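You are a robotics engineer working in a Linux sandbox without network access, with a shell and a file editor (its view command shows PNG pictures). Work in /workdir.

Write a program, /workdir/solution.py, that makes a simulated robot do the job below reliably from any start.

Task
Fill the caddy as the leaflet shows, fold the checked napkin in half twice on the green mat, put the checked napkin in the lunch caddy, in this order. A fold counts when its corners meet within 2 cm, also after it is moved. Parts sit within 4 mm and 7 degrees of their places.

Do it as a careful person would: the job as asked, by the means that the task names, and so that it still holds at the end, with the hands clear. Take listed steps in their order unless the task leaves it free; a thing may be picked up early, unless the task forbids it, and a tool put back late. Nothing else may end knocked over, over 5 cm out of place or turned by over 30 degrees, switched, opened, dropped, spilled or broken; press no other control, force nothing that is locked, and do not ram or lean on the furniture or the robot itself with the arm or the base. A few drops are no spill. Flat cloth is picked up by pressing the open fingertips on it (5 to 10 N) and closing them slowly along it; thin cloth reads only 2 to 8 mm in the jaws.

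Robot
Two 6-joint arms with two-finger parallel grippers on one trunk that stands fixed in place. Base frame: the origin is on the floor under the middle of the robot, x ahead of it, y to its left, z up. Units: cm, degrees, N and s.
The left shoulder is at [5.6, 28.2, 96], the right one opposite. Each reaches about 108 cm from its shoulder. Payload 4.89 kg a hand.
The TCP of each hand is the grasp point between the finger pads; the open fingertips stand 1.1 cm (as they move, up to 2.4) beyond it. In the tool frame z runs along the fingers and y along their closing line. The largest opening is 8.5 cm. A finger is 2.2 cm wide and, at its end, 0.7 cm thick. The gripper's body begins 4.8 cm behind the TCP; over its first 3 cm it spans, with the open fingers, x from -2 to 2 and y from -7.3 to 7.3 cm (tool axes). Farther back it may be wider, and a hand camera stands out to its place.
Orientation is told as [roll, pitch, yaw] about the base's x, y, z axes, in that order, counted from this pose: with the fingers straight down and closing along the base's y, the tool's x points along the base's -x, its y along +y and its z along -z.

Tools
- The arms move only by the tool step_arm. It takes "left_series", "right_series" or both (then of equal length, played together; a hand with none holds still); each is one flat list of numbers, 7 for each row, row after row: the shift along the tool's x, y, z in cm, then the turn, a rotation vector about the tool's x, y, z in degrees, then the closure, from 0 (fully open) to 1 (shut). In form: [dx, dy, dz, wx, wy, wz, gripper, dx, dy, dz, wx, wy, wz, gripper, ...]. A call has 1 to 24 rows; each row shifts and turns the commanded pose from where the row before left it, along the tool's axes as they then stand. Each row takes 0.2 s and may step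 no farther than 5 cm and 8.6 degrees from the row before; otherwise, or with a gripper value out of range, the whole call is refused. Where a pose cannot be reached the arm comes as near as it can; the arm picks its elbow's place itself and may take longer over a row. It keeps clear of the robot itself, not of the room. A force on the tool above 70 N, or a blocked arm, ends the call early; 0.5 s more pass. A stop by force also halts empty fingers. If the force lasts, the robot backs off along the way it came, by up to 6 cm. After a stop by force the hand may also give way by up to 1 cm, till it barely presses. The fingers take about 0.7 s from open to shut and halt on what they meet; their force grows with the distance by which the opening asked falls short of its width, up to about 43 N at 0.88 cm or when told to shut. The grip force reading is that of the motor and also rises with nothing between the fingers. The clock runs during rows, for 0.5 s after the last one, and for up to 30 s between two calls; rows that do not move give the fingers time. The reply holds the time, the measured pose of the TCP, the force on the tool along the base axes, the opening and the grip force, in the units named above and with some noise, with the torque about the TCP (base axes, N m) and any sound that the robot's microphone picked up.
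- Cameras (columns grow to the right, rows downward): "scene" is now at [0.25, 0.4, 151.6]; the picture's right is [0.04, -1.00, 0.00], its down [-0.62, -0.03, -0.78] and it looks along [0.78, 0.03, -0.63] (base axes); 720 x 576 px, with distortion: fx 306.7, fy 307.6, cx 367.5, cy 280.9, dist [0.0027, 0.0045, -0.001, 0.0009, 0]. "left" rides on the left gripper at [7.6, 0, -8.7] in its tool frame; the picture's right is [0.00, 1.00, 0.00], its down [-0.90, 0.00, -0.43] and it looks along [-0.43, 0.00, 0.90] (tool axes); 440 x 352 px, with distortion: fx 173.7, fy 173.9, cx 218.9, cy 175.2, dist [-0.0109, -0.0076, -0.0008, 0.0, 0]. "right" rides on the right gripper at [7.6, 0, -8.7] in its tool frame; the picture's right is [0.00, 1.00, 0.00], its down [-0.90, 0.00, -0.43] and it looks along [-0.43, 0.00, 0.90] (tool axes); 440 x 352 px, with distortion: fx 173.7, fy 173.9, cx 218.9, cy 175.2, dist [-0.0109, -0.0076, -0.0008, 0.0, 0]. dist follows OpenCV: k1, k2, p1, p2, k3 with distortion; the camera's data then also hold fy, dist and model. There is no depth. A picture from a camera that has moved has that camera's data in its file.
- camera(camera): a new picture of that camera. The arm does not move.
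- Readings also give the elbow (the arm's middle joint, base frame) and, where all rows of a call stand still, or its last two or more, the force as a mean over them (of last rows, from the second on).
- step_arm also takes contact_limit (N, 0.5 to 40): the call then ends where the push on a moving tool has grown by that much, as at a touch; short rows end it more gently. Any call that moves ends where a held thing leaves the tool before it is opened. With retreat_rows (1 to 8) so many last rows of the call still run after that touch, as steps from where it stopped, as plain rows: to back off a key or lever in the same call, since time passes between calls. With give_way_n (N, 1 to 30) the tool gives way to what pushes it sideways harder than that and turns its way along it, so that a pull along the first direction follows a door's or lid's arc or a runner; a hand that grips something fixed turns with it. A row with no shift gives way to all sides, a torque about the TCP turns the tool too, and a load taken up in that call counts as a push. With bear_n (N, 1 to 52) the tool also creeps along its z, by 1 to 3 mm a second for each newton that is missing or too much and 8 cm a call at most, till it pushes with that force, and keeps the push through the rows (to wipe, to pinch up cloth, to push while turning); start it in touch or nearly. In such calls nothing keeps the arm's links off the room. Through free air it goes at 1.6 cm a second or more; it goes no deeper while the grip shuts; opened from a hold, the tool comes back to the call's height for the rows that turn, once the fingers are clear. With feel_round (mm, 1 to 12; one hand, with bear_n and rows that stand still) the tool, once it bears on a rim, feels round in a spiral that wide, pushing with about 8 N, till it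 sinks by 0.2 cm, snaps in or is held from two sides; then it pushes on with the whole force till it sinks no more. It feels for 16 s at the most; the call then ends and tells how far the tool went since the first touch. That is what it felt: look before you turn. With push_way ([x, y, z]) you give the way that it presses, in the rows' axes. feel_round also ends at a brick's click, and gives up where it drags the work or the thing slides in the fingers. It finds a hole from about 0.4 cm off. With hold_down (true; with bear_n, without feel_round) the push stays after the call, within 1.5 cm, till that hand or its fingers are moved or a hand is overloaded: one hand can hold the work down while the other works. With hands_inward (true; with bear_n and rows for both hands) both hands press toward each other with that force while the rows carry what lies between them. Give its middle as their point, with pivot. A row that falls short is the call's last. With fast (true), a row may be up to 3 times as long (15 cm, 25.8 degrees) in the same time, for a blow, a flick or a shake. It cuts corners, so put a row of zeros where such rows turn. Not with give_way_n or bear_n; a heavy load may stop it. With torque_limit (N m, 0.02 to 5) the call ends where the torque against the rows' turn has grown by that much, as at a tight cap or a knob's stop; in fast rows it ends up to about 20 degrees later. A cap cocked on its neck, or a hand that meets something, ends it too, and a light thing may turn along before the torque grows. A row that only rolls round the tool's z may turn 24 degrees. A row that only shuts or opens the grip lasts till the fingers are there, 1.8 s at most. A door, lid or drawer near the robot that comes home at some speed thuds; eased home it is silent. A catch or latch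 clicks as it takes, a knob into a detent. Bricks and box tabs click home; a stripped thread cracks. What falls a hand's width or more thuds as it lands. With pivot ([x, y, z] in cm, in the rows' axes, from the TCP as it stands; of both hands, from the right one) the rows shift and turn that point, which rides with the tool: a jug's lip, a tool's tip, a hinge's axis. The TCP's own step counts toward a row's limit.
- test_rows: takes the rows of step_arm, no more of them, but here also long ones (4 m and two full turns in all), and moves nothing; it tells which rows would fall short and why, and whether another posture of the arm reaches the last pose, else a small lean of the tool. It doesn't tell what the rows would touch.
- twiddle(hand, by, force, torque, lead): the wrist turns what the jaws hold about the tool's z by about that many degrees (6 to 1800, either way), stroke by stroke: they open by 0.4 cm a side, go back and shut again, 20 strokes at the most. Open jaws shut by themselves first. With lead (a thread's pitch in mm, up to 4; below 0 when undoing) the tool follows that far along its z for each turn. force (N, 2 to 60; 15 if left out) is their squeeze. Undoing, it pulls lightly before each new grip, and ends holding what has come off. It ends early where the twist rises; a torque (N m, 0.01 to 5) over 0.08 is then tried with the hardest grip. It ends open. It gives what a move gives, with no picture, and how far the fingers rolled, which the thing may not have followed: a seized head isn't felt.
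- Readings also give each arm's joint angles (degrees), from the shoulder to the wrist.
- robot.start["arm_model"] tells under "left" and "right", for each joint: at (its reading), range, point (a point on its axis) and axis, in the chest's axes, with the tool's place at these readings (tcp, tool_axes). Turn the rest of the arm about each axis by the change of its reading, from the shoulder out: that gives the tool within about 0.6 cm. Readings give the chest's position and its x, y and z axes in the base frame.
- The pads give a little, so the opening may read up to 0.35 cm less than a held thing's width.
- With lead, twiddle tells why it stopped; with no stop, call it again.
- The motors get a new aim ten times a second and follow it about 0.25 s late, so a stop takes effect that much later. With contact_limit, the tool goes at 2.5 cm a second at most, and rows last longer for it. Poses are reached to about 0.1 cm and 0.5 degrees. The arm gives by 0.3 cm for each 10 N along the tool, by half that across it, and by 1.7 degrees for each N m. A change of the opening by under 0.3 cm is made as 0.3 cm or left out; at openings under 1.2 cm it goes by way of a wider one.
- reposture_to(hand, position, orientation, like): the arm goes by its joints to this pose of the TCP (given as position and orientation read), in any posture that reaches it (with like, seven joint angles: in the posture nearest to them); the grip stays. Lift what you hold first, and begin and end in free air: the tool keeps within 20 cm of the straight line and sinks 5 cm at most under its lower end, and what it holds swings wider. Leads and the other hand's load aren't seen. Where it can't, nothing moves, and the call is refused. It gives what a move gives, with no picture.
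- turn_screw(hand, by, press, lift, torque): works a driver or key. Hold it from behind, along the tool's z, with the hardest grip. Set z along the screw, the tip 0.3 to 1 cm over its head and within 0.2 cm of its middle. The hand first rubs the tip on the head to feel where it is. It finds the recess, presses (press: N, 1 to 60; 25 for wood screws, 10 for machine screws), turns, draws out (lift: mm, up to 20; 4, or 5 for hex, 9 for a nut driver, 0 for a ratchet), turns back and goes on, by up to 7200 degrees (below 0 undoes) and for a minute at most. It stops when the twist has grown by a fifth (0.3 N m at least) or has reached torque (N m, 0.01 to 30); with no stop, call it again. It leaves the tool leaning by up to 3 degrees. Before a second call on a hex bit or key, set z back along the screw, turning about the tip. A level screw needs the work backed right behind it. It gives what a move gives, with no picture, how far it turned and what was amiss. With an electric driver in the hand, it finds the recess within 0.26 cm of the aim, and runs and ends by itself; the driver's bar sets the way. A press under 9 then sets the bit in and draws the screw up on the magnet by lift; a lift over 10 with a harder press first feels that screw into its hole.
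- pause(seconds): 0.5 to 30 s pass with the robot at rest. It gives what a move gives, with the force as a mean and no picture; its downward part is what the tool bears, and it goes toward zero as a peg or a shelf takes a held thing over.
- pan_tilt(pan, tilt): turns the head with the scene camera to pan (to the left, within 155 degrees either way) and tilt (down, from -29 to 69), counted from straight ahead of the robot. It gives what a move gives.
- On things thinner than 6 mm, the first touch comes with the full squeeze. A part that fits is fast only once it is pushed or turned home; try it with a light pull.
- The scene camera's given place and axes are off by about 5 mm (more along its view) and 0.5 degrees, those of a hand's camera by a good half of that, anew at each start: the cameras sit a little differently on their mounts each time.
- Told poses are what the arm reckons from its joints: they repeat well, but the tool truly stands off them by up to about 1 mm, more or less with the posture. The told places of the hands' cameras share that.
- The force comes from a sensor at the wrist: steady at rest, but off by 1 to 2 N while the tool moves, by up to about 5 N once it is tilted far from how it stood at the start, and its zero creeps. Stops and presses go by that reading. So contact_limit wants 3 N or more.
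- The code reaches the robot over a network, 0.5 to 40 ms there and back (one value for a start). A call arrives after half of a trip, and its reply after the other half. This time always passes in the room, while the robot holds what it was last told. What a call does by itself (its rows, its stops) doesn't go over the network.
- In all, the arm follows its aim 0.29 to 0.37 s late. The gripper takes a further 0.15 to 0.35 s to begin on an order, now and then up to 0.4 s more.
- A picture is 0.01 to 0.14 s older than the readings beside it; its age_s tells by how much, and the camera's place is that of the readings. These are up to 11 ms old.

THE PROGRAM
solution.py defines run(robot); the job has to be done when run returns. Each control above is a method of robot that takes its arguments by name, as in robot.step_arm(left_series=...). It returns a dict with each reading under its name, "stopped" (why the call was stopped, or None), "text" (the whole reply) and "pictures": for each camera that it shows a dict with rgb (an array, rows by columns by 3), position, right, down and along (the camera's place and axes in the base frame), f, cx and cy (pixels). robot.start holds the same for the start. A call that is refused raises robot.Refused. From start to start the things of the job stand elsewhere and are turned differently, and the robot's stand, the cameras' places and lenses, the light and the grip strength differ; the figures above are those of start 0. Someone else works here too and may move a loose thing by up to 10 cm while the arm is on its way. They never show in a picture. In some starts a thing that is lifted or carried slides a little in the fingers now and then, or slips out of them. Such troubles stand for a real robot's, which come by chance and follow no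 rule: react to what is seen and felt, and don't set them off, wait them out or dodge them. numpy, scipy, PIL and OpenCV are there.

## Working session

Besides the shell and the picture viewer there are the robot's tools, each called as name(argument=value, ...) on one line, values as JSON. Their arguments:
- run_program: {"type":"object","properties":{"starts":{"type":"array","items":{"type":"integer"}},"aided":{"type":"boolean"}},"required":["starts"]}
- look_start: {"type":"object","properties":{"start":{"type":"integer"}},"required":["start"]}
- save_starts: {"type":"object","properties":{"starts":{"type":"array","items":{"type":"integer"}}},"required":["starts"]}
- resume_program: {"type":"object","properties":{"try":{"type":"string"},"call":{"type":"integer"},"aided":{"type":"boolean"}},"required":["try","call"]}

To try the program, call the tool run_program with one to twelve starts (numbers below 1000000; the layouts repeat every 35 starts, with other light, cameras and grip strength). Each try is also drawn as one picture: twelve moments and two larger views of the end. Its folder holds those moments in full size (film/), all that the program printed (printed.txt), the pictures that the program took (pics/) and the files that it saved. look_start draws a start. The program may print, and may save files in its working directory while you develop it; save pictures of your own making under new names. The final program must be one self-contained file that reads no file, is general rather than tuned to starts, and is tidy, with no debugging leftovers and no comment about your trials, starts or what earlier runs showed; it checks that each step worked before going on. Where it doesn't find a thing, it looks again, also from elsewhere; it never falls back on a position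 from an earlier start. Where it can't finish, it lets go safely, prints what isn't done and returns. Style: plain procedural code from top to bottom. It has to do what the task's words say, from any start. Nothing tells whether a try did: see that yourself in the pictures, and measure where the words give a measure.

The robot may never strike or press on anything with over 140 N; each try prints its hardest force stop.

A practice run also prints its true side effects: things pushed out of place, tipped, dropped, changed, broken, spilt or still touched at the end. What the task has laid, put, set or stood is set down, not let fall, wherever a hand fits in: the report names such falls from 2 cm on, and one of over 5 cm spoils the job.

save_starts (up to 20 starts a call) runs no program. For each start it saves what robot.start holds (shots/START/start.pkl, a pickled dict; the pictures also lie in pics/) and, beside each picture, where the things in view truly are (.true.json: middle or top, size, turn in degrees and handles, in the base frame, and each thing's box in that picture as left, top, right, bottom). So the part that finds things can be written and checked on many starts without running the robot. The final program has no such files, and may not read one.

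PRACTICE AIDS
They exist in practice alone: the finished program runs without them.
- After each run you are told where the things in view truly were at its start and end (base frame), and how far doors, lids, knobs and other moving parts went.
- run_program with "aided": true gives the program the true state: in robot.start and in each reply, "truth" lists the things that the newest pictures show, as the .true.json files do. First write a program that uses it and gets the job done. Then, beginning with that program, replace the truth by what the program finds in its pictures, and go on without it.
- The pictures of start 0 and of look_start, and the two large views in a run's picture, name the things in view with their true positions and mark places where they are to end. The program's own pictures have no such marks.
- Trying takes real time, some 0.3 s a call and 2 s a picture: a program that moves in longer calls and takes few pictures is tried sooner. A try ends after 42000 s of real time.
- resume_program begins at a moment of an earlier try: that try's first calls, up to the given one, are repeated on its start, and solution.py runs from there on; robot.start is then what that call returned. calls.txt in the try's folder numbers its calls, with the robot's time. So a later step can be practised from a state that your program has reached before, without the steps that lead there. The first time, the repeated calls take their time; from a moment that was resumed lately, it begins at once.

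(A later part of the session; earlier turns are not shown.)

run_program(starts=[4,18,11,1], aided=true)

```text
start 4: the program ran to its end; ended at 354 s after 227 calls; force stops 0; side effects: none; picture: runs/013_start4/film.png
truly, at the start (base frame, cm): salt shaker middle [71.6, 4.7, 77.3], turned -63.0 degrees; pepper shaker middle [94.0, 5.6, 77.3], turned -121.0 degrees; dill shaker middle [83.7, 11.2, 77.3], turned -90.0 degrees; match safe middle [79.6, -38.7, 77.8], turned -93.0 degrees; oil bottle middle [87.8, -32.4, 78.8], turned -62.0 degrees; enamel cup middle [74.0, 15.4, 76.5], turned -94.0 degrees; enamel cup middle [81.5, 4.0, 76.5], turned -78.0 degrees; enamel cup middle [72.0, -32.6, 76.5], turned -108.0 degrees; enamel cup middle [86.0, -39.5, 76.5], turned -90.0 degrees; checked napkin middle [97.0, 28.9, 74.0], its own corners [[82.0, 43.8, 74.2], [82.0, 14.0, 74.0], [112.0, 13.9, 74.0], [112.0, 44.0, 74.0]], 100% lying open; green mat top [107.5, -1.5, 74.0], turned -90.0 degrees; lunch caddy top [79.2, -13.0, 74.6], turned -90.0 degrees; lunch caddy middle [85.5, -13.0, 76.0], turned -90.0 degrees
truly, at the end (base frame, cm): salt shaker middle [93.4, -4.9, 77.9], turned -63.0 degrees; pepper shaker middle [93.4, -10.3, 77.9], turned -121.0 degrees; dill shaker middle [93.4, -15.6, 77.9], turned -89.0 degrees; match safe middle [93.5, -21.1, 78.4], turned -94.0 degrees; oil bottle middle [99.6, -20.3, 79.4], turned -62.0 degrees; enamel cup middle [99.5, -5.6, 77.1], turned -94.0 degrees; enamel cup middle [99.5, -13.0, 77.1], turned -78.0 degrees; enamel cup middle [99.5, -5.6, 81.2], turned -108.0 degrees; enamel cup middle [99.4, -12.9, 81.2], turned -55.0 degrees; checked napkin middle [75.2, 10.9, 75.1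], its own corners [[81.6, 8.6, 76.9], [82.0, 18.7, 74.2], [80.4, -1.7, 74.0], [74.1, 6.3, 75.0]], 27% lying open; green mat top [107.5, -1.5, 74.0], turned -90.0 degrees; lunch caddy top [79.2, -13.0, 74.6], turned -90.0 degrees; lunch caddy middle [85.5, -13.0, 76.0], turned -90.0 degrees; wing nut middle [99.0, 47.0, 76.9], turned -10.0 degrees
left p=[83.85 21.84 76.59] err=[0. 0. 0.] rot=[0. 0. 0.] F=[-1.6, 1.2, 6.8] w=0.0 gf=36.0 stop=None
pinched t=296.8 right p=[84.48 10.01 76.65] err=[0. 0. 0.] rot=[0. 0. 0.] F=[0.5, -0.5, 7.4] w=0.2 gf=45.2 stop=None
  napkin n6p [[94.7, 8.7, 74.8], [73.3, 16.9, 74.9], [76.2, -1.7, 77.2], [88.2, 6.7, 74.0]] top 77.2 open 0.36 pairs 6.8 19.0 all 22.9
  napkin n6h [[89.7, 8.4, 78.7], [84.8, 17.2, 76.8], [86.8, -1.1, 77.7], [88.4, 6.9, 86.1]] top 89.9 open 0.13 pairs 7.7 18.4 all 18.4
reach left 11.981311150490356
reach right 0.030947461968935386
laid t=306.8 left p=[70.98 21.73 77.02] err=[ 0.01 -0.09  0.03] rot=[0.1 0.  0.2] F=[-1.2, -0.1, 0.4] w=0.0 gf=36.1 stop=None
laid t=306.8 right p=[71.06 10.08 77.  ] err=[ 0.05  0.04 -0.  ] rot=[ 0.2  0.2 -0.3] F=[-1.8, -1.0, 0.1] w=0.2 gf=44.5 stop=None
  napkin n7 [[83.7, 9.0, 76.9], [83.5, 18.9, 74.1], [82.4, -1.7, 74.0], [76.5, 6.7, 74.9]] top 78.4 open 0.27 pairs 7.8 20.6 all 20.6
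touch t=323.5 left p=[69.15 21.02 76.36] err=[0. 0. 0.] rot=[0. 0. 0.] F=[-0.7, 0.0, 1.1] w=4.52 gf=0.1 stop=stopped in row 7 (left hand): the force on the tool changed 
touch t=327.2 right p=[69.16  9.63 76.38] err=[0. 0. 0.] rot=[0. 0. 0.] F=[-1.4, -0.9, 0.7] w=4.52 gf=0.1 stop=stopped in row 8 (right hand): the force on the tool changed
pinched t=330.4 left p=[69.08 21.02 76.6 ] err=[0. 0. 0.] rot=[0. 0. 0.] F=[-1.9, 0.2, 7.2] w=0.0 gf=36.2 stop=None
pinched t=330.4 right p=[69.29  9.7  76.57] err=[0. 0. 0.] rot=[0. 0. 0.] F=[0.4, -0.4, 6.4] w=0.0 gf=33.6 stop=None
  napkin n8p [[81.6, 8.7, 76.8], [82.0, 18.7, 74.2], [80.4, -1.7, 74.0], [74.0, 6.4, 74.9]] top 79.2 open 0.27 pairs 8.2 20.5 all 20.5
  napkin n8h [[81.6, 8.6, 76.9], [82.0, 18.7, 74.2], [80.4, -1.7, 74.0], [74.1, 6.3, 75.0]] top 78.7 open 0.27 pairs 8.1 20.5 all 20.5
  napkin n9 [[81.6, 8.6, 76.9], [82.0, 18.7, 74.2], [80.4, -1.7, 74.0], [74.1, 6.3, 75.0]] top 78.7 open 0.27 pairs 8.1 20.5 all 20.5
reach left 5.8328386851911205
reach right 16.13425728529029
laid t=345.0 left p=[73.27 -7.21 78.05] err=[0.06 0.   0.04] rot=[0. 0. 0.] F=[-0.9, -0.1, 0.2] w=0.0 gf=36.5 stop=None
laid t=345.0 right p=[ 73.17 -18.84  78.16] err=[-0.04 -0.02  0.16] rot=[-0.4 -0.3  0. ] F=[-1.5, -0.7, 0.1] w=0.0 gf=34.0 stop=None
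  napkin na [[81.6, 8.6, 76.9], [82.0, 18.7, 74.2], [80.4, -1.7, 74.0], [74.1, 6.3, 75.0]] top 78.7 open 0.27 pairs 8.1 20.5 all 20.5
  napkin nb [[81.6, 8.6, 76.9], [82.0, 18.7, 74.2], [80.4, -1.7, 74.0], [74.1, 6.3, 75.0]] top 78.7 open 0.27 pairs 8.1 20.5 all 20.5

start 18: the program ran to its end; ended at 102 s after 75 calls; force stops 0; side effects: none; picture: runs/013_start18/film.png
truly, at the start (base frame, cm): salt shaker middle [71.9, 12.3, 77.3], turned -94.0 degrees; pepper shaker middle [89.0, 14.5, 77.3], turned -106.0 degrees; dill shaker middle [77.3, 21.7, 77.3], turned -84.0 degrees; match safe middle [72.6, -30.0, 77.8], turned -91.0 degrees; oil bottle middle [78.8, -20.1, 78.8], turned -65.0 degrees; enamel cup middle [68.0, 21.3, 76.5], turned -88.0 degrees; enamel cup middle [79.2, 13.8, 76.5], turned -84.0 degrees; enamel cup middle [71.0, -19.5, 76.5], turned -84.0 degrees; enamel cup middle [80.6, -29.0, 76.5], turned -68.0 degrees; checked napkin middle [92.0, 38.9, 74.0], its own corners [[77.0, 53.8, 74.2], [77.0, 24.0, 74.0], [107.0, 23.9, 74.0], [107.0, 54.0, 74.0]], 100% lying open; green mat top [102.5, 8.5, 74.0], turned -90.0 degrees; lunch caddy top [74.2, -3.0, 74.6], turned -90.0 degrees; lunch caddy middle [80.5, -3.0, 76.0], turned -90.0 degrees
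truly, at the end (base frame, cm): salt shaker middle [71.9, 12.3, 77.3], turned -94.0 degrees; pepper shaker middle [89.0, 14.5, 77.3], turned -106.0 degrees; dill shaker middle [77.3, 21.7, 77.3], turned -84.0 degrees; match safe middle [72.6, -30.0, 77.8], turned -91.0 degrees; oil bottle middle [78.9, -20.1, 78.8], turned -65.0 degrees; enamel cup middle [94.5, 4.4, 77.1], turned -89.0 degrees; enamel cup middle [94.5, 4.5, 81.2], turned -109.0 degrees; enamel cup middle [70.3, -18.8, 76.5], turned -108.0 degrees; enamel cup middle [94.4, -3.0, 77.1], turned -63.0 degrees; checked napkin middle [92.0, 38.9, 74.0], its own corners [[77.0, 53.8, 74.2], [77.0, 24.0, 74.0], [107.0, 23.9, 74.0], [107.0, 54.0, 74.0]], 100% lying open; green mat top [102.5, 8.5, 74.0], turned -90.0 degrees; lunch caddy top [74.2, -3.0, 74.6], turned -90.0 degrees; lunch caddy middle [80.5, -3.0, 76.0], turned -90.0 degrees
plan cup 26 10 10 [68.  21.3 78.9] 2.83 1.2
plan cup 20 40 45 [ 80.6 -29.   78.9] 1.98 1.12
plan cup 32 35 10 [79.2 13.8 78.9] 1.34 1.2
plan cup 20 55 45 [ 71.  -19.5  78.9] 1.56 1.12
STOP 97.5 stopped in row 5 (right hand): the held thing left the tool; the commanded pose is now the measured one
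SLID lift 3 [-0.91  0.51 -8.71] {'name': 'enamel cup', 'centre': [70.2, -19.0, 76.6], 'size': [5.4, 5.4, 5.0], 'yaw': -97.0, 'tilt': 3, 'foot_top_z': [73.9, 79.3]} 4.77 97.5
LOST [{'name': 'enamel cup', 'centre': [94.5, 4.4, 77.1], 'size': [5.4, 5.4, 5.0], 'yaw': -89.0, 'tilt': 0, 'foot_top_z': [74.6, 79.6]}, {'name': 'enamel cup', 'centre': [94.5, 4.5, 81.2], 'size': [5.4, 5.4, 5.0], 'yaw': -109.0, 'tilt': 0, 'foot_top_z': [78.7, 83.7]}, {'name': 'enamel cup', 'centre': [70.3, -18.8, 76.5], 'size': [5.4, 5.4, 5.0], 'yaw': -108.0, 'tilt': 0, 'foot_top_z': [74.0, 79.0]}, {'name': 'enamel cup', 'centre': [94.4, -3.0, 77.1], 'size': [5.4, 5.4, 5.0], 'yaw': -63.0, 'tilt': 0, 'foot_top_z': [74.6, 79.6]}]

start 11: the program ran to its end; ended at 39 s after 30 calls; force stops 0; side effects: none; picture: runs/013_start11/film.png
truly, at the start (base frame, cm): salt shaker middle [65.8, -4.5, 77.3], turned -69.0 degrees; pepper shaker middle [87.1, -5.3, 77.3], turned -85.0 degrees; dill shaker middle [79.4, 1.3, 77.3], turned -102.0 degrees; match safe middle [72.4, -49.6, 77.8], turned -93.0 degrees; oil bottle middle [78.0, -39.2, 78.8], turned -87.0 degrees; enamel cup middle [70.3, 4.8, 76.5], turned -118.0 degrees; enamel cup middle [77.6, -6.6, 76.5], turned -80.0 degrees; enamel cup middle [67.7, -42.7, 76.5], turned -69.0 degrees; enamel cup middle [78.9, -47.2, 76.5], turned -85.0 degrees; checked napkin middle [92.0, 18.9, 74.0], its own corners [[77.0, 33.8, 74.2], [77.0, 4.0, 74.0], [107.0, 3.9, 74.0], [107.0, 34.0, 74.0]], 100% lying open; green mat top [102.5, -11.5, 74.0], turned -90.0 degrees; lunch caddy top [74.2, -23.0, 74.6], turned -90.0 degrees; lunch caddy middle [80.5, -23.0, 76.0], turned -90.0 degrees
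truly, at the end (base frame, cm): salt shaker middle [65.8, -4.5, 77.3], turned -69.0 degrees; pepper shaker middle [87.1, -5.3, 77.3], turned -85.0 degrees; dill shaker middle [79.4, 1.3, 77.3], turned -102.0 degrees; oil bottle middle [78.0, -39.2, 78.8], turned -87.0 degrees; enamel cup middle [69.9, 7.4, 76.5], turned -111.0 degrees; enamel cup middle [77.6, -6.6, 76.5], turned -80.0 degrees; enamel cup middle [67.7, -42.7, 76.5], turned -69.0 degrees; enamel cup middle [78.9, -47.2, 76.5], turned -85.0 degrees; checked napkin middle [92.0, 18.9, 74.0], its own corners [[77.0, 33.8, 74.2], [77.0, 4.0, 74.0], [107.0, 3.9, 74.0], [107.0, 34.0, 74.0]], 100% lying open; lunch caddy top [74.2, -23.0, 74.6], turned -90.0 degrees; lunch caddy middle [80.5, -23.0, 76.0], turned -90.0 degrees
plan cup 20 10 10 [70.3  4.8 78.9] 2.79 1.2
STOP 35.2 stopped in row 6 (right hand): the held thing left the tool; the commanded pose is now the measured one
SLID lift 0 [ -0.35   2.63 -10.59] {'name': 'enamel cup', 'centre': [69.9, 7.4, 76.5], 'size': [5.4, 5.4, 5.0], 'yaw': -111.0, 'tilt': 0, 'foot_top_z': [74.0, 79.0]} 4.76 35.2
LOST [{'name': 'enamel cup', 'centre': [69.9, 7.4, 76.5], 'size': [5.4, 5.4, 5.0], 'yaw': -111.0, 'tilt': 0, 'foot_top_z': [74.0, 79.0]}, {'name': 'enamel cup', 'centre': [77.6, -6.6, 76.5], 'size': [5.4, 5.4, 5.0], 'yaw': -80.0, 'tilt': 0, 'foot_top_z': [74.0, 79.0]}, {'name': 'enamel cup', 'centre': [67.7, -42.7, 76.5], 'size': [5.4, 5.4, 5.0], 'yaw': -69.0, 'tilt': 0, 'foot_top_z': [74.0, 79.0]}, {'name': 'enamel cup', 'centre': [78.9, -47.2, 76.5], 'size': [5.4, 5.4, 5.0], 'yaw': -85.0, 'tilt': 0, 'foot_top_z': [74.0, 79.0]}]

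start 1: the program ran to its end; ended at 362 s after 227 calls; force stops 0; side effects: none; picture: runs/013_start1/film.png
truly, at the start (base frame, cm): salt shaker middle [66.3, 2.8, 77.3], turned -80.0 degrees; pepper shaker middle [88.1, 6.2, 77.3], turned -117.0 degrees; dill shaker middle [74.7, 10.6, 77.3], turned -92.0 degrees; match safe middle [73.4, -38.5, 77.8], turned -93.0 degrees; oil bottle middle [80.8, -32.1, 78.8], turned -84.0 degrees; enamel cup middle [68.5, 12.1, 76.5], turned -95.0 degrees; enamel cup middle [75.5, 3.4, 76.5], turned -85.0 degrees; enamel cup middle [73.9, -30.6, 76.5], turned -85.0 degrees; enamel cup middle [82.0, -39.0, 76.5], turned -93.0 degrees; checked napkin middle [97.6, 24.5, 74.0], its own corners [[82.1, 38.9, 74.2], [83.2, 9.0, 74.0], [113.2, 10.1, 74.0], [112.0, 40.1, 74.0]], 100% lying open; green mat top [102.5, -1.5, 74.0], turned -90.0 degrees; lunch caddy top [74.2, -13.0, 74.6], turned -90.0 degrees; lunch caddy middle [80.5, -13.0, 76.0], turned -90.0 degrees
truly, at the end (base frame, cm): salt shaker middle [88.5, -4.8, 77.9], turned -126.0 degrees; pepper shaker middle [88.5, -10.3, 77.9], turned -117.0 degrees; dill shaker middle [88.4, -15.6, 77.9], turned -93.0 degrees; match safe middle [88.4, -21.1, 78.4], turned -93.0 degrees; oil bottle middle [94.6, -20.3, 79.4], turned -84.0 degrees; enamel cup middle [94.5, -5.6, 77.1], turned -105.0 degrees; enamel cup middle [94.6, -12.9, 77.1], turned -96.0 degrees; enamel cup middle [94.4, -5.6, 81.2], turned -41.0 degrees; enamel cup middle [94.5, -12.9, 81.2], turned -148.0 degrees; checked napkin middle [77.0, -15.3, 76.2], its own corners [[80.7, -5.2, 74.6], [70.0, -17.3, 74.6], [76.4, -28.5, 76.2], [74.6, -22.5, 79.1]], 25% lying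 open; green mat top [102.5, -1.5, 74.0], turned -90.0 degrees; lunch caddy top [74.2, -13.0, 74.6], turned -90.0 degrees; lunch caddy middle [80.5, -13.0, 76.0], turned -90.0 degrees; wing nut middle [94.0, 47.0, 76.9], turned -10.0 degrees; nylon washer middle [94.0, 52.0, 76.9], turned 180.0 degrees; crank handle middle [99.0, 46.9, 77.5], turned 180.0 degrees
ng left the tool; 
pinched t=298.2 right p=[81.28  9.22 76.63] err=[0. 0. 0.] rot=[0. 0. 0.] F=[0.5, 0.0, 0.7] w=3.0 gf=0.4 stop=stopped in row 4 (left hand): the held thing left the tool; 
  napkin n6p [[91.0, 8.9, 74.0], [65.5, 13.8, 74.0], [79.2, -1.4, 74.3], [88.3, 8.5, 75.4]] top 77.1 open 0.41 pairs 3.1 20.5 all 26.0
  napkin n6h [[91.4, 6.3, 74.0], [70.9, 14.8, 74.0], [87.5, 1.4, 78.0], [88.0, 4.2, 85.0]] top 91.5 open 0.28 pairs 11.7 21.7 all 22.9
reach left 16.711146884751287
reach right 4.558541037112292
laid t=307.8 left p=[66.04 20.53 76.91] err=[ 0.12  0.02 -0.07] rot=[-0.2 -0.2  0.1] F=[1.8, -0.9, 1.0] w=0.0 gf=17.0 stop=None
laid t=307.8 right p=[66.09  8.93 76.92] err=[ 0.    0.02 -0.12] rot=[-0.1 -0.   0.1] F=[1.1, 0.3, -0.3] w=0.17 gf=20.7 stop=None
  napkin n7 [[88.3, 10.6, 75.2], [68.7, 11.4, 74.0], [76.8, -1.7, 75.5], [72.9, 3.0, 76.9]] top 79.3 open 0.26 pairs 17.3 15.5 all 19.7
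touch t=325.4 left p=[64.37 18.72 76.44] err=[0. 0. 0.] rot=[0. 0. 0.] F=[-0.4, -0.7, 1.1] w=4.51 gf=0.1 stop=stopped in row 6 (left hand): the force on the tool changed 
touch t=328.9 right p=[64.28  7.14 76.45] err=[0. 0. 0.] rot=[0. 0. 0.] F=[-0.1, -0.2, 1.0] w=4.51 gf=0.0 stop=stopped in row 7 (right hand): the force on the tool changed
pinched t=338.6 left p=[64.34 18.76 76.64] err=[0. 0. 0.] rot=[0. 0. 0.] F=[-1.3, 1.5, 7.9] w=0.0 gf=17.3 stop=None
pinched t=338.6 right p=[64.39  7.23 76.64] err=[0. 0. 0.] rot=[0. 0. 0.] F=[1.7, -0.9, 7.0] w=0.17 gf=20.8 stop=None
  napkin n8p [[86.9, 11.3, 74.8], [67.2, 10.8, 74.0], [75.8, -1.7, 74.0], [68.8, 2.3, 76.1]] top 78.7 open 0.28 pairs 20.3 15.2 all 20.3
  napkin n8h [[78.8, 13.4, 74.0], [56.3, 13.0, 73.7], [63.8, -1.7, 77.0], [67.8, 2.9, 83.3]] top 89.2 open 0.26 pairs 17.8 16.8 all 22.5
  napkin n9 [[80.3, -5.4, 74.6], [71.0, -17.6, 74.6], [84.3, -27.4, 81.1], [85.6, -22.3, 87.5]] top 93.3 open 0.23 pairs 21.9 17.8 all 23.3
reach left 10.211555479497974
reach right 20.98779437379695
laid t=353.1 left p=[68.28 -7.18 77.86] err=[ 0.09  0.03 -0.15] rot=[-0.4  0.1 -0.1] F=[1.0, -0.4, 0.0] w=0.0 gf=17.3 stop=None
laid t=353.1 right p=[ 68.22 -18.91  78.15] err=[ 0.02 -0.11  0.14] rot=[0. 0. 0.] F=[0.6, 0.2, -0.1] w=0.17 gf=20.4 stop=None
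  napkin na [[80.7, -5.2, 74.6], [70.0, -17.3, 74.6], [76.3, -28.8, 77.1], [74.5, -22.4, 79.0]] top 79.5 open 0.25 pairs 18.8 13.3 all 24.1
  napkin nb [[80.7, -5.2, 74.6], [70.0, -17.3, 74.6], [76.4, -28.5, 76.2], [74.6, -22.5, 79.1]] top 79.4 open 0.25 pairs 18.9 13.0 all 23.7
```

```bash
cd /workdir; for R in $(ls -d runs/* | tail -4); do echo $R; grep -vE "^(touch|plan)" $R/printed.txt | cut -c1-260 | head -8; done
```

```text
runs/013_start1
  napkin n0 [[82.1, 38.9, 74.2], [83.2, 9.0, 74.0], [113.2, 10.1, 74.0], [112.0, 40.1, 74.0]] top 74.4 open 1.0 pairs 29.9 30.0 all 42.4
  napkin n1 [[82.1, 38.8, 74.2], [83.2, 9.0, 74.0], [113.2, 10.1, 74.0], [112.0, 40.1, 74.0]] top 74.4 open 1.0 pairs 29.9 30.0 all 42.4
  napkin n2 [[63.0, 32.8, 74.2], [63.1, 2.9, 74.0], [93.1, 3.0, 74.0], [93.0, 33.1, 74.0]] top 74.4 open 1.0 pairs 30.0 30.0 all 42.5
pinched t=250.0 left p=[77.96 31.16 76.58] err=[0. 0. 0.] rot=[0. 0. 0.] F=[0.5, 0.3, 5.2] w=0.17 gf=21.1 stop=None
pinched t=250.0 right p=[78.28  4.54 76.66] err=[0. 0. 0.] rot=[0. 0. 0.] F=[-1.5, -0.3, 8.3] w=0.03 gf=20.7 stop=None
  napkin n3p [[65.4, 33.0, 74.2], [65.6, 3.0, 74.0], [90.2, 2.8, 74.0], [90.7, 32.8, 74.0]] top 75.2 open 0.87 pairs 25.3 24.6 all 39.1
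STOP 251.2 stopped in row 4 (right hand): the held thing left the tool; the commanded pose is now the measured one
  napkin n3h [[67.0, 34.6, 74.1], [65.0, 4.7, 74.0], [90.4, 4.1, 74.0], [89.3, 34.0, 74.0]] top 80.0 open 0.82 pairs 22.3 25.4 all 38.4
runs/013_start11
STOP 35.2 stopped in row 6 (right hand): the held thing left the tool; the commanded pose is now the measured one
SLID lift 0 [ -0.35   2.63 -10.59] {'name': 'enamel cup', 'centre': [69.9, 7.4, 76.5], 'size': [5.4, 5.4, 5.0], 'yaw': -111.0, 'tilt': 0, 'foot_top_z': [74.0, 79.0]} 4.76 35.2
LOST [{'name': 'enamel cup', 'centre': [69.9, 7.4, 76.5], 'size': [5.4, 5.4, 5.0], 'yaw': -111.0, 'tilt': 0, 'foot_top_z': [74.0, 79.0]}, {'name': 'enamel cup', 'centre': [77.6, -6.6, 76.5], 'size': [5.4, 5.4, 5.0], 'yaw': -80.0, 'tilt': 0, 'foot_top_z': [74.0
runs/013_start18
STOP 97.5 stopped in row 5 (right hand): the held thing left the tool; the commanded pose is now the measured one
SLID lift 3 [-0.91  0.51 -8.71] {'name': 'enamel cup', 'centre': [70.2, -19.0, 76.6], 'size': [5.4, 5.4, 5.0], 'yaw': -97.0, 'tilt': 3, 'foot_top_z': [73.9, 79.3]} 4.77 97.5
LOST [{'name': 'enamel cup', 'centre': [94.5, 4.4, 77.1], 'size': [5.4, 5.4, 5.0], 'yaw': -89.0, 'tilt': 0, 'foot_top_z': [74.6, 79.6]}, {'name': 'enamel cup', 'centre': [94.5, 4.5, 81.2], 'size': [5.4, 5.4, 5.0], 'yaw': -109.0, 'tilt': 0, 'foot_top_z': [78.7,
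runs/013_start4
  napkin n0 [[82.0, 43.8, 74.2], [82.0, 14.0, 74.0], [112.0, 13.9, 74.0], [112.0, 44.0, 74.0]] top 74.4 open 1.0 pairs 30.0 30.0 all 42.4
  napkin n1 [[82.0, 43.8, 74.2], [82.0, 14.0, 74.0], [112.0, 13.9, 74.0], [112.0, 44.0, 74.0]] top 74.4 open 1.0 pairs 30.0 30.0 all 42.4
  napkin n2 [[67.8, 32.9, 74.2], [68.0, 3.2, 74.0], [98.0, 3.2, 74.0], [97.8, 33.2, 74.0]] top 74.4 open 1.0 pairs 30.0 30.0 all 42.4
pinched t=244.3 left p=[82.91 31.24 76.54] err=[0. 0. 0.] rot=[0. 0. 0.] F=[0.8, 0.4, 6.0] w=0.15 gf=45.5 stop=None
pinched t=244.3 right p=[82.93  4.72 76.57] err=[0. 0. 0.] rot=[0. 0. 0.] F=[-2.5, -0.2, 7.3] w=0.0 gf=36.1 stop=None
  napkin n3p [[70.5, 33.0, 74.2], [70.9, 3.1, 74.0], [95.5, 3.1, 74.0], [95.6, 33.1, 74.0]] top 75.3 open 0.84 pairs 25.1 24.6 all 39.0
  napkin n3h [[83.0, 37.7, 77.8], [70.0, 13.9, 74.0], [94.8, 11.9, 74.0], [83.2, 36.6, 77.5]] top 89.6 open 0.52 pairs 1.2 24.9 all 28.6
reach left 14.409011730126949
```

```bash
cd /workdir; ls; ls dev runs; wc -l dev/*.py; cat dev/p1_motion.py
```

```text
dev
pics
runs
shots
solution.py
start0
dev:
a.png
b.png
base.py
c.png
crop.py
fitdims.py
kin.py
mont.py
ortho.py
p1_motion.py
prof.py
summ.py
x_cloth.py
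x_fill.py
x_run.py

runs:
002_start1
004_start0
005_start0
006_start0
007_start0
008_start0
009_start0
010_start0
011_start0
012_start0
013_start1
013_start11
013_start18
013_start4
   51 dev/base.py
    4 dev/crop.py
   44 dev/fitdims.py
   21 dev/kin.py
   14 dev/mont.py
   11 dev/ortho.py
  130 dev/p1_motion.py
   16 dev/prof.py
   11 dev/summ.py
   99 dev/x_cloth.py
  103 dev/x_fill.py
   67 dev/x_run.py
  571 total
import numpy as np, cv2, pickle
from scipy.spatial.transform import Rotation as Rot

DOWN = np.diag([-1.0, 1.0, -1.0])
UP = np.array([0.0, 0.0, 1.0])
state = {'aim': {}, 'grip': {}}

def aim_axes(tilt=0.0, heading=0.0, spin=0.0):
    """Tool axes with the fingers leaning by tilt toward heading, rolled by spin about their own line."""
    return (Rot.from_euler('yz', [-tilt, heading], degrees=True).as_matrix() @ DOWN
            @ Rot.from_euler('z', -spin, degrees=True).as_matrix())

def measured(hand):
    r = state['reply']
    return (np.array(r[hand + '_position'], float),
            Rot.from_euler('xyz', r[hand + '_orientation'], degrees=True).as_matrix() @ DOWN)

def begin(robot):
    state['reply'] = robot.start
    for hand in ('left', 'right'):
        state['aim'][hand] = measured(hand)
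        state['grip'][hand] = closure(robot.start[hand + '_grip_width'])

def closure(width):
    return float(np.clip(1 - width / 8.5, 0, 1))

def play(robot, ways, **options):
    """ways: hand -> list of (position, axes, closure), all equally long."""
    count = len(next(iter(ways.values())))
    for first in range(0, count, 24):
        series = {}
        for hand, way in ways.items():
            p, axes = state['aim'][hand]
            rows = []
            for q, new, grip in way[first:first + 24]:
                rows += [*(axes.T @ (q - p)), *Rot.from_matrix(axes.T @ new).as_rotvec(degrees=True), grip]
                p, axes = q, new
            series[hand + '_series'] = [float(v) for v in rows]
            state['aim'][hand], state['grip'][hand] = (p, axes), grip
        reply = state['reply'] = robot.step_arm(**series, **options)
        for hand in ways:
            miss = np.linalg.norm(measured(hand)[0] - state['aim'][hand][0])
            at_rest = first + 24 >= count and count > 1 and np.allclose(ways[hand][-1][0], ways[hand][-2][0])
            if reply['stopped'] or 'bear_n' in options or (at_rest and miss > 0.3):
                if not reply['stopped'] and 'bear_n' not in options and miss > 0.7: print('MISS', hand, miss, [l for l in reply['text'].split('\n') if ': [' not in l])
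                state['aim'][hand] = measured(hand)
        if reply['stopped']:
            if 'as much as was asked' not in reply['stopped']: print('STOP', reply['time_s'], reply['stopped'])
            break
    return reply

def path(hand, stops, step=3.5, width=None, start=None):
    p, axes = start or state['aim'][hand]
    grip = state['grip'][hand] if width is None else closure(width)
    way = []
    for q, new in stops:
        q = np.array(q, float)
        new = axes if new is None else new
        turn = Rot.from_matrix(axes.T @ new).as_rotvec()
        n = max(1, int(np.ceil(max(np.linalg.norm(q - p) / step, np.degrees(np.linalg.norm(turn)) / 7.5))))
        way += [(p + (q - p) * t, axes @ Rot.from_rotvec(turn * t).as_matrix(), grip) for t in np.arange(1, n + 1) / n]
        p, axes = q, new
    return way

def move(robot, hand, stops, step=3.5, width=None, rest=1, **options):
    way = path(hand, stops, step, width)
    return play(robot, {hand: way + way[-1:] * rest}, **options)

def set_jaws(robot, hand, width, rows=1):
    return play(robot, {hand: [(*state['aim'][hand], closure(width))] * rows})

def dbg(tag, hand):
    r = state['reply']; p, R = measured(hand); q, Q = state['aim'][hand]
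    print(f"{tag} t={r['time_s']} {hand} p={p} err={np.round(p-q,2)} rot={np.round(Rot.from_matrix(R@Q.T).as_rotvec(degrees=True),1)} F={r[hand+'_force']} w={r[hand+'_grip_width']} gf={r[hand+'_gripper_force']} stop={str(r['stopped'])[:60]}")

def snap(robot, cam, name=None):
    r = robot.camera(camera=cam)
    if name:
        pickle.dump({'pic': r['pictures'][cam], 'r': {k: v for k, v in state['reply'].items() if k != 'pictures'}, 'truth': r.get('truth')}, open(name + '.pkl', 'wb'))
    return r

BASE = {'left': np.array([6.0, 42.0, 96.0]), 'right': np.array([6.0, -42.0, 96.0])}

def reach_left(hand, p, axes):
    """Centimetres of arm length that this pose leaves unused."""
    w = p - 24.2 * axes[:, 2] - BASE[hand]
    side = 13.4 if hand == 'right' else -13.4
    a = np.arctan2(w[1], w[0]) - np.arcsin(side / max(np.hypot(w[0], w[1]), 14))
    normal = np.array([-np.sin(a), np.cos(a), 0])
    link = np.cross(axes[:, 2], normal)
    link /= np.linalg.norm(link)
    return 81.7 - np.linalg.norm(w - side * normal - 10 * link)

def tip_depth(width):
    return np.sqrt(5.75 ** 2 - (width / 2 - 0.57) ** 2) - 3.3

def hand_balls(width):
    """Balls (x, y, z, radius in the tool frame) that cover the gripper and its camera."""
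    h, tip = width / 2, tip_depth(width)
    half = [(x, h + r, tip - back, r) for x in (-0.8, 0, 0.8)
            for back, r in ((0.3, 0.37), (1.0, 0.42), (1.8, 0.5), (2.6, 0.58), (3.4, 0.68))]
    half += [(x, h + 0.8, tip - 4.5, 0.7) for x in (-1.3, 0, 1.3)]
    half += [(x, h + 1.7, tip - 4.4, 0.7) for x in (-0.6, 0.6)]
    half += [(x, y, z, 0.75) for x in (-0.6, 0.6)
             for y, z in np.linspace((h + 2.5, tip - 5.1), (6.2, -7.8), 5)]
    half += [(x, y, z, 0.7) for x in (-1.3, 1.3) for y, z in np.linspace((h + 0.8, tip - 4.5), (1.3, -7.7), 5)]
    balls = half + [(x, -y, z, r) for x, y, z, r in half]
    balls += [(0, 0, -7, 2.2), (0, 0, -10, 4.1), (0, 0, -14, 4.2), (0, 0, -19, 4.6), (8.2, 0, -10, 2.4), (5, 0, -11, 1.3)]
    return np.array(balls)

def clearance(p, axes, width, posts):
    """Least gap between the hand and upright cylinders (x, y, radius, top)."""
    balls = hand_balls(width)
    c = p + balls[:, :3] @ axes.T
    posts = np.array(posts, float).reshape(-1, 4)
    out = np.linalg.norm(c[:, None, :2] - posts[:, :2], axis=2) - posts[:, 2]
    over = c[:, None, 2] - posts[:, 3]
    gap = np.hypot(np.maximum(out, 0), np.maximum(over, 0)) + np.minimum(np.maximum(out, over), 0)
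    return (gap - balls[:, 3:]).min()

def reachable(hand, p, tilt, heading):
    p = np.array(p, float)
    inward = (BASE[hand] - p) * [1, 1, 0]
    while reach_left(hand, p, aim_axes(tilt, heading)) < 1.0:
        p = p + inward / np.linalg.norm(inward)
    return p, aim_axes(tilt, heading)

def things(r):
    tr = r['truth']
    return tr['things'] if isinstance(tr, dict) else tr
```

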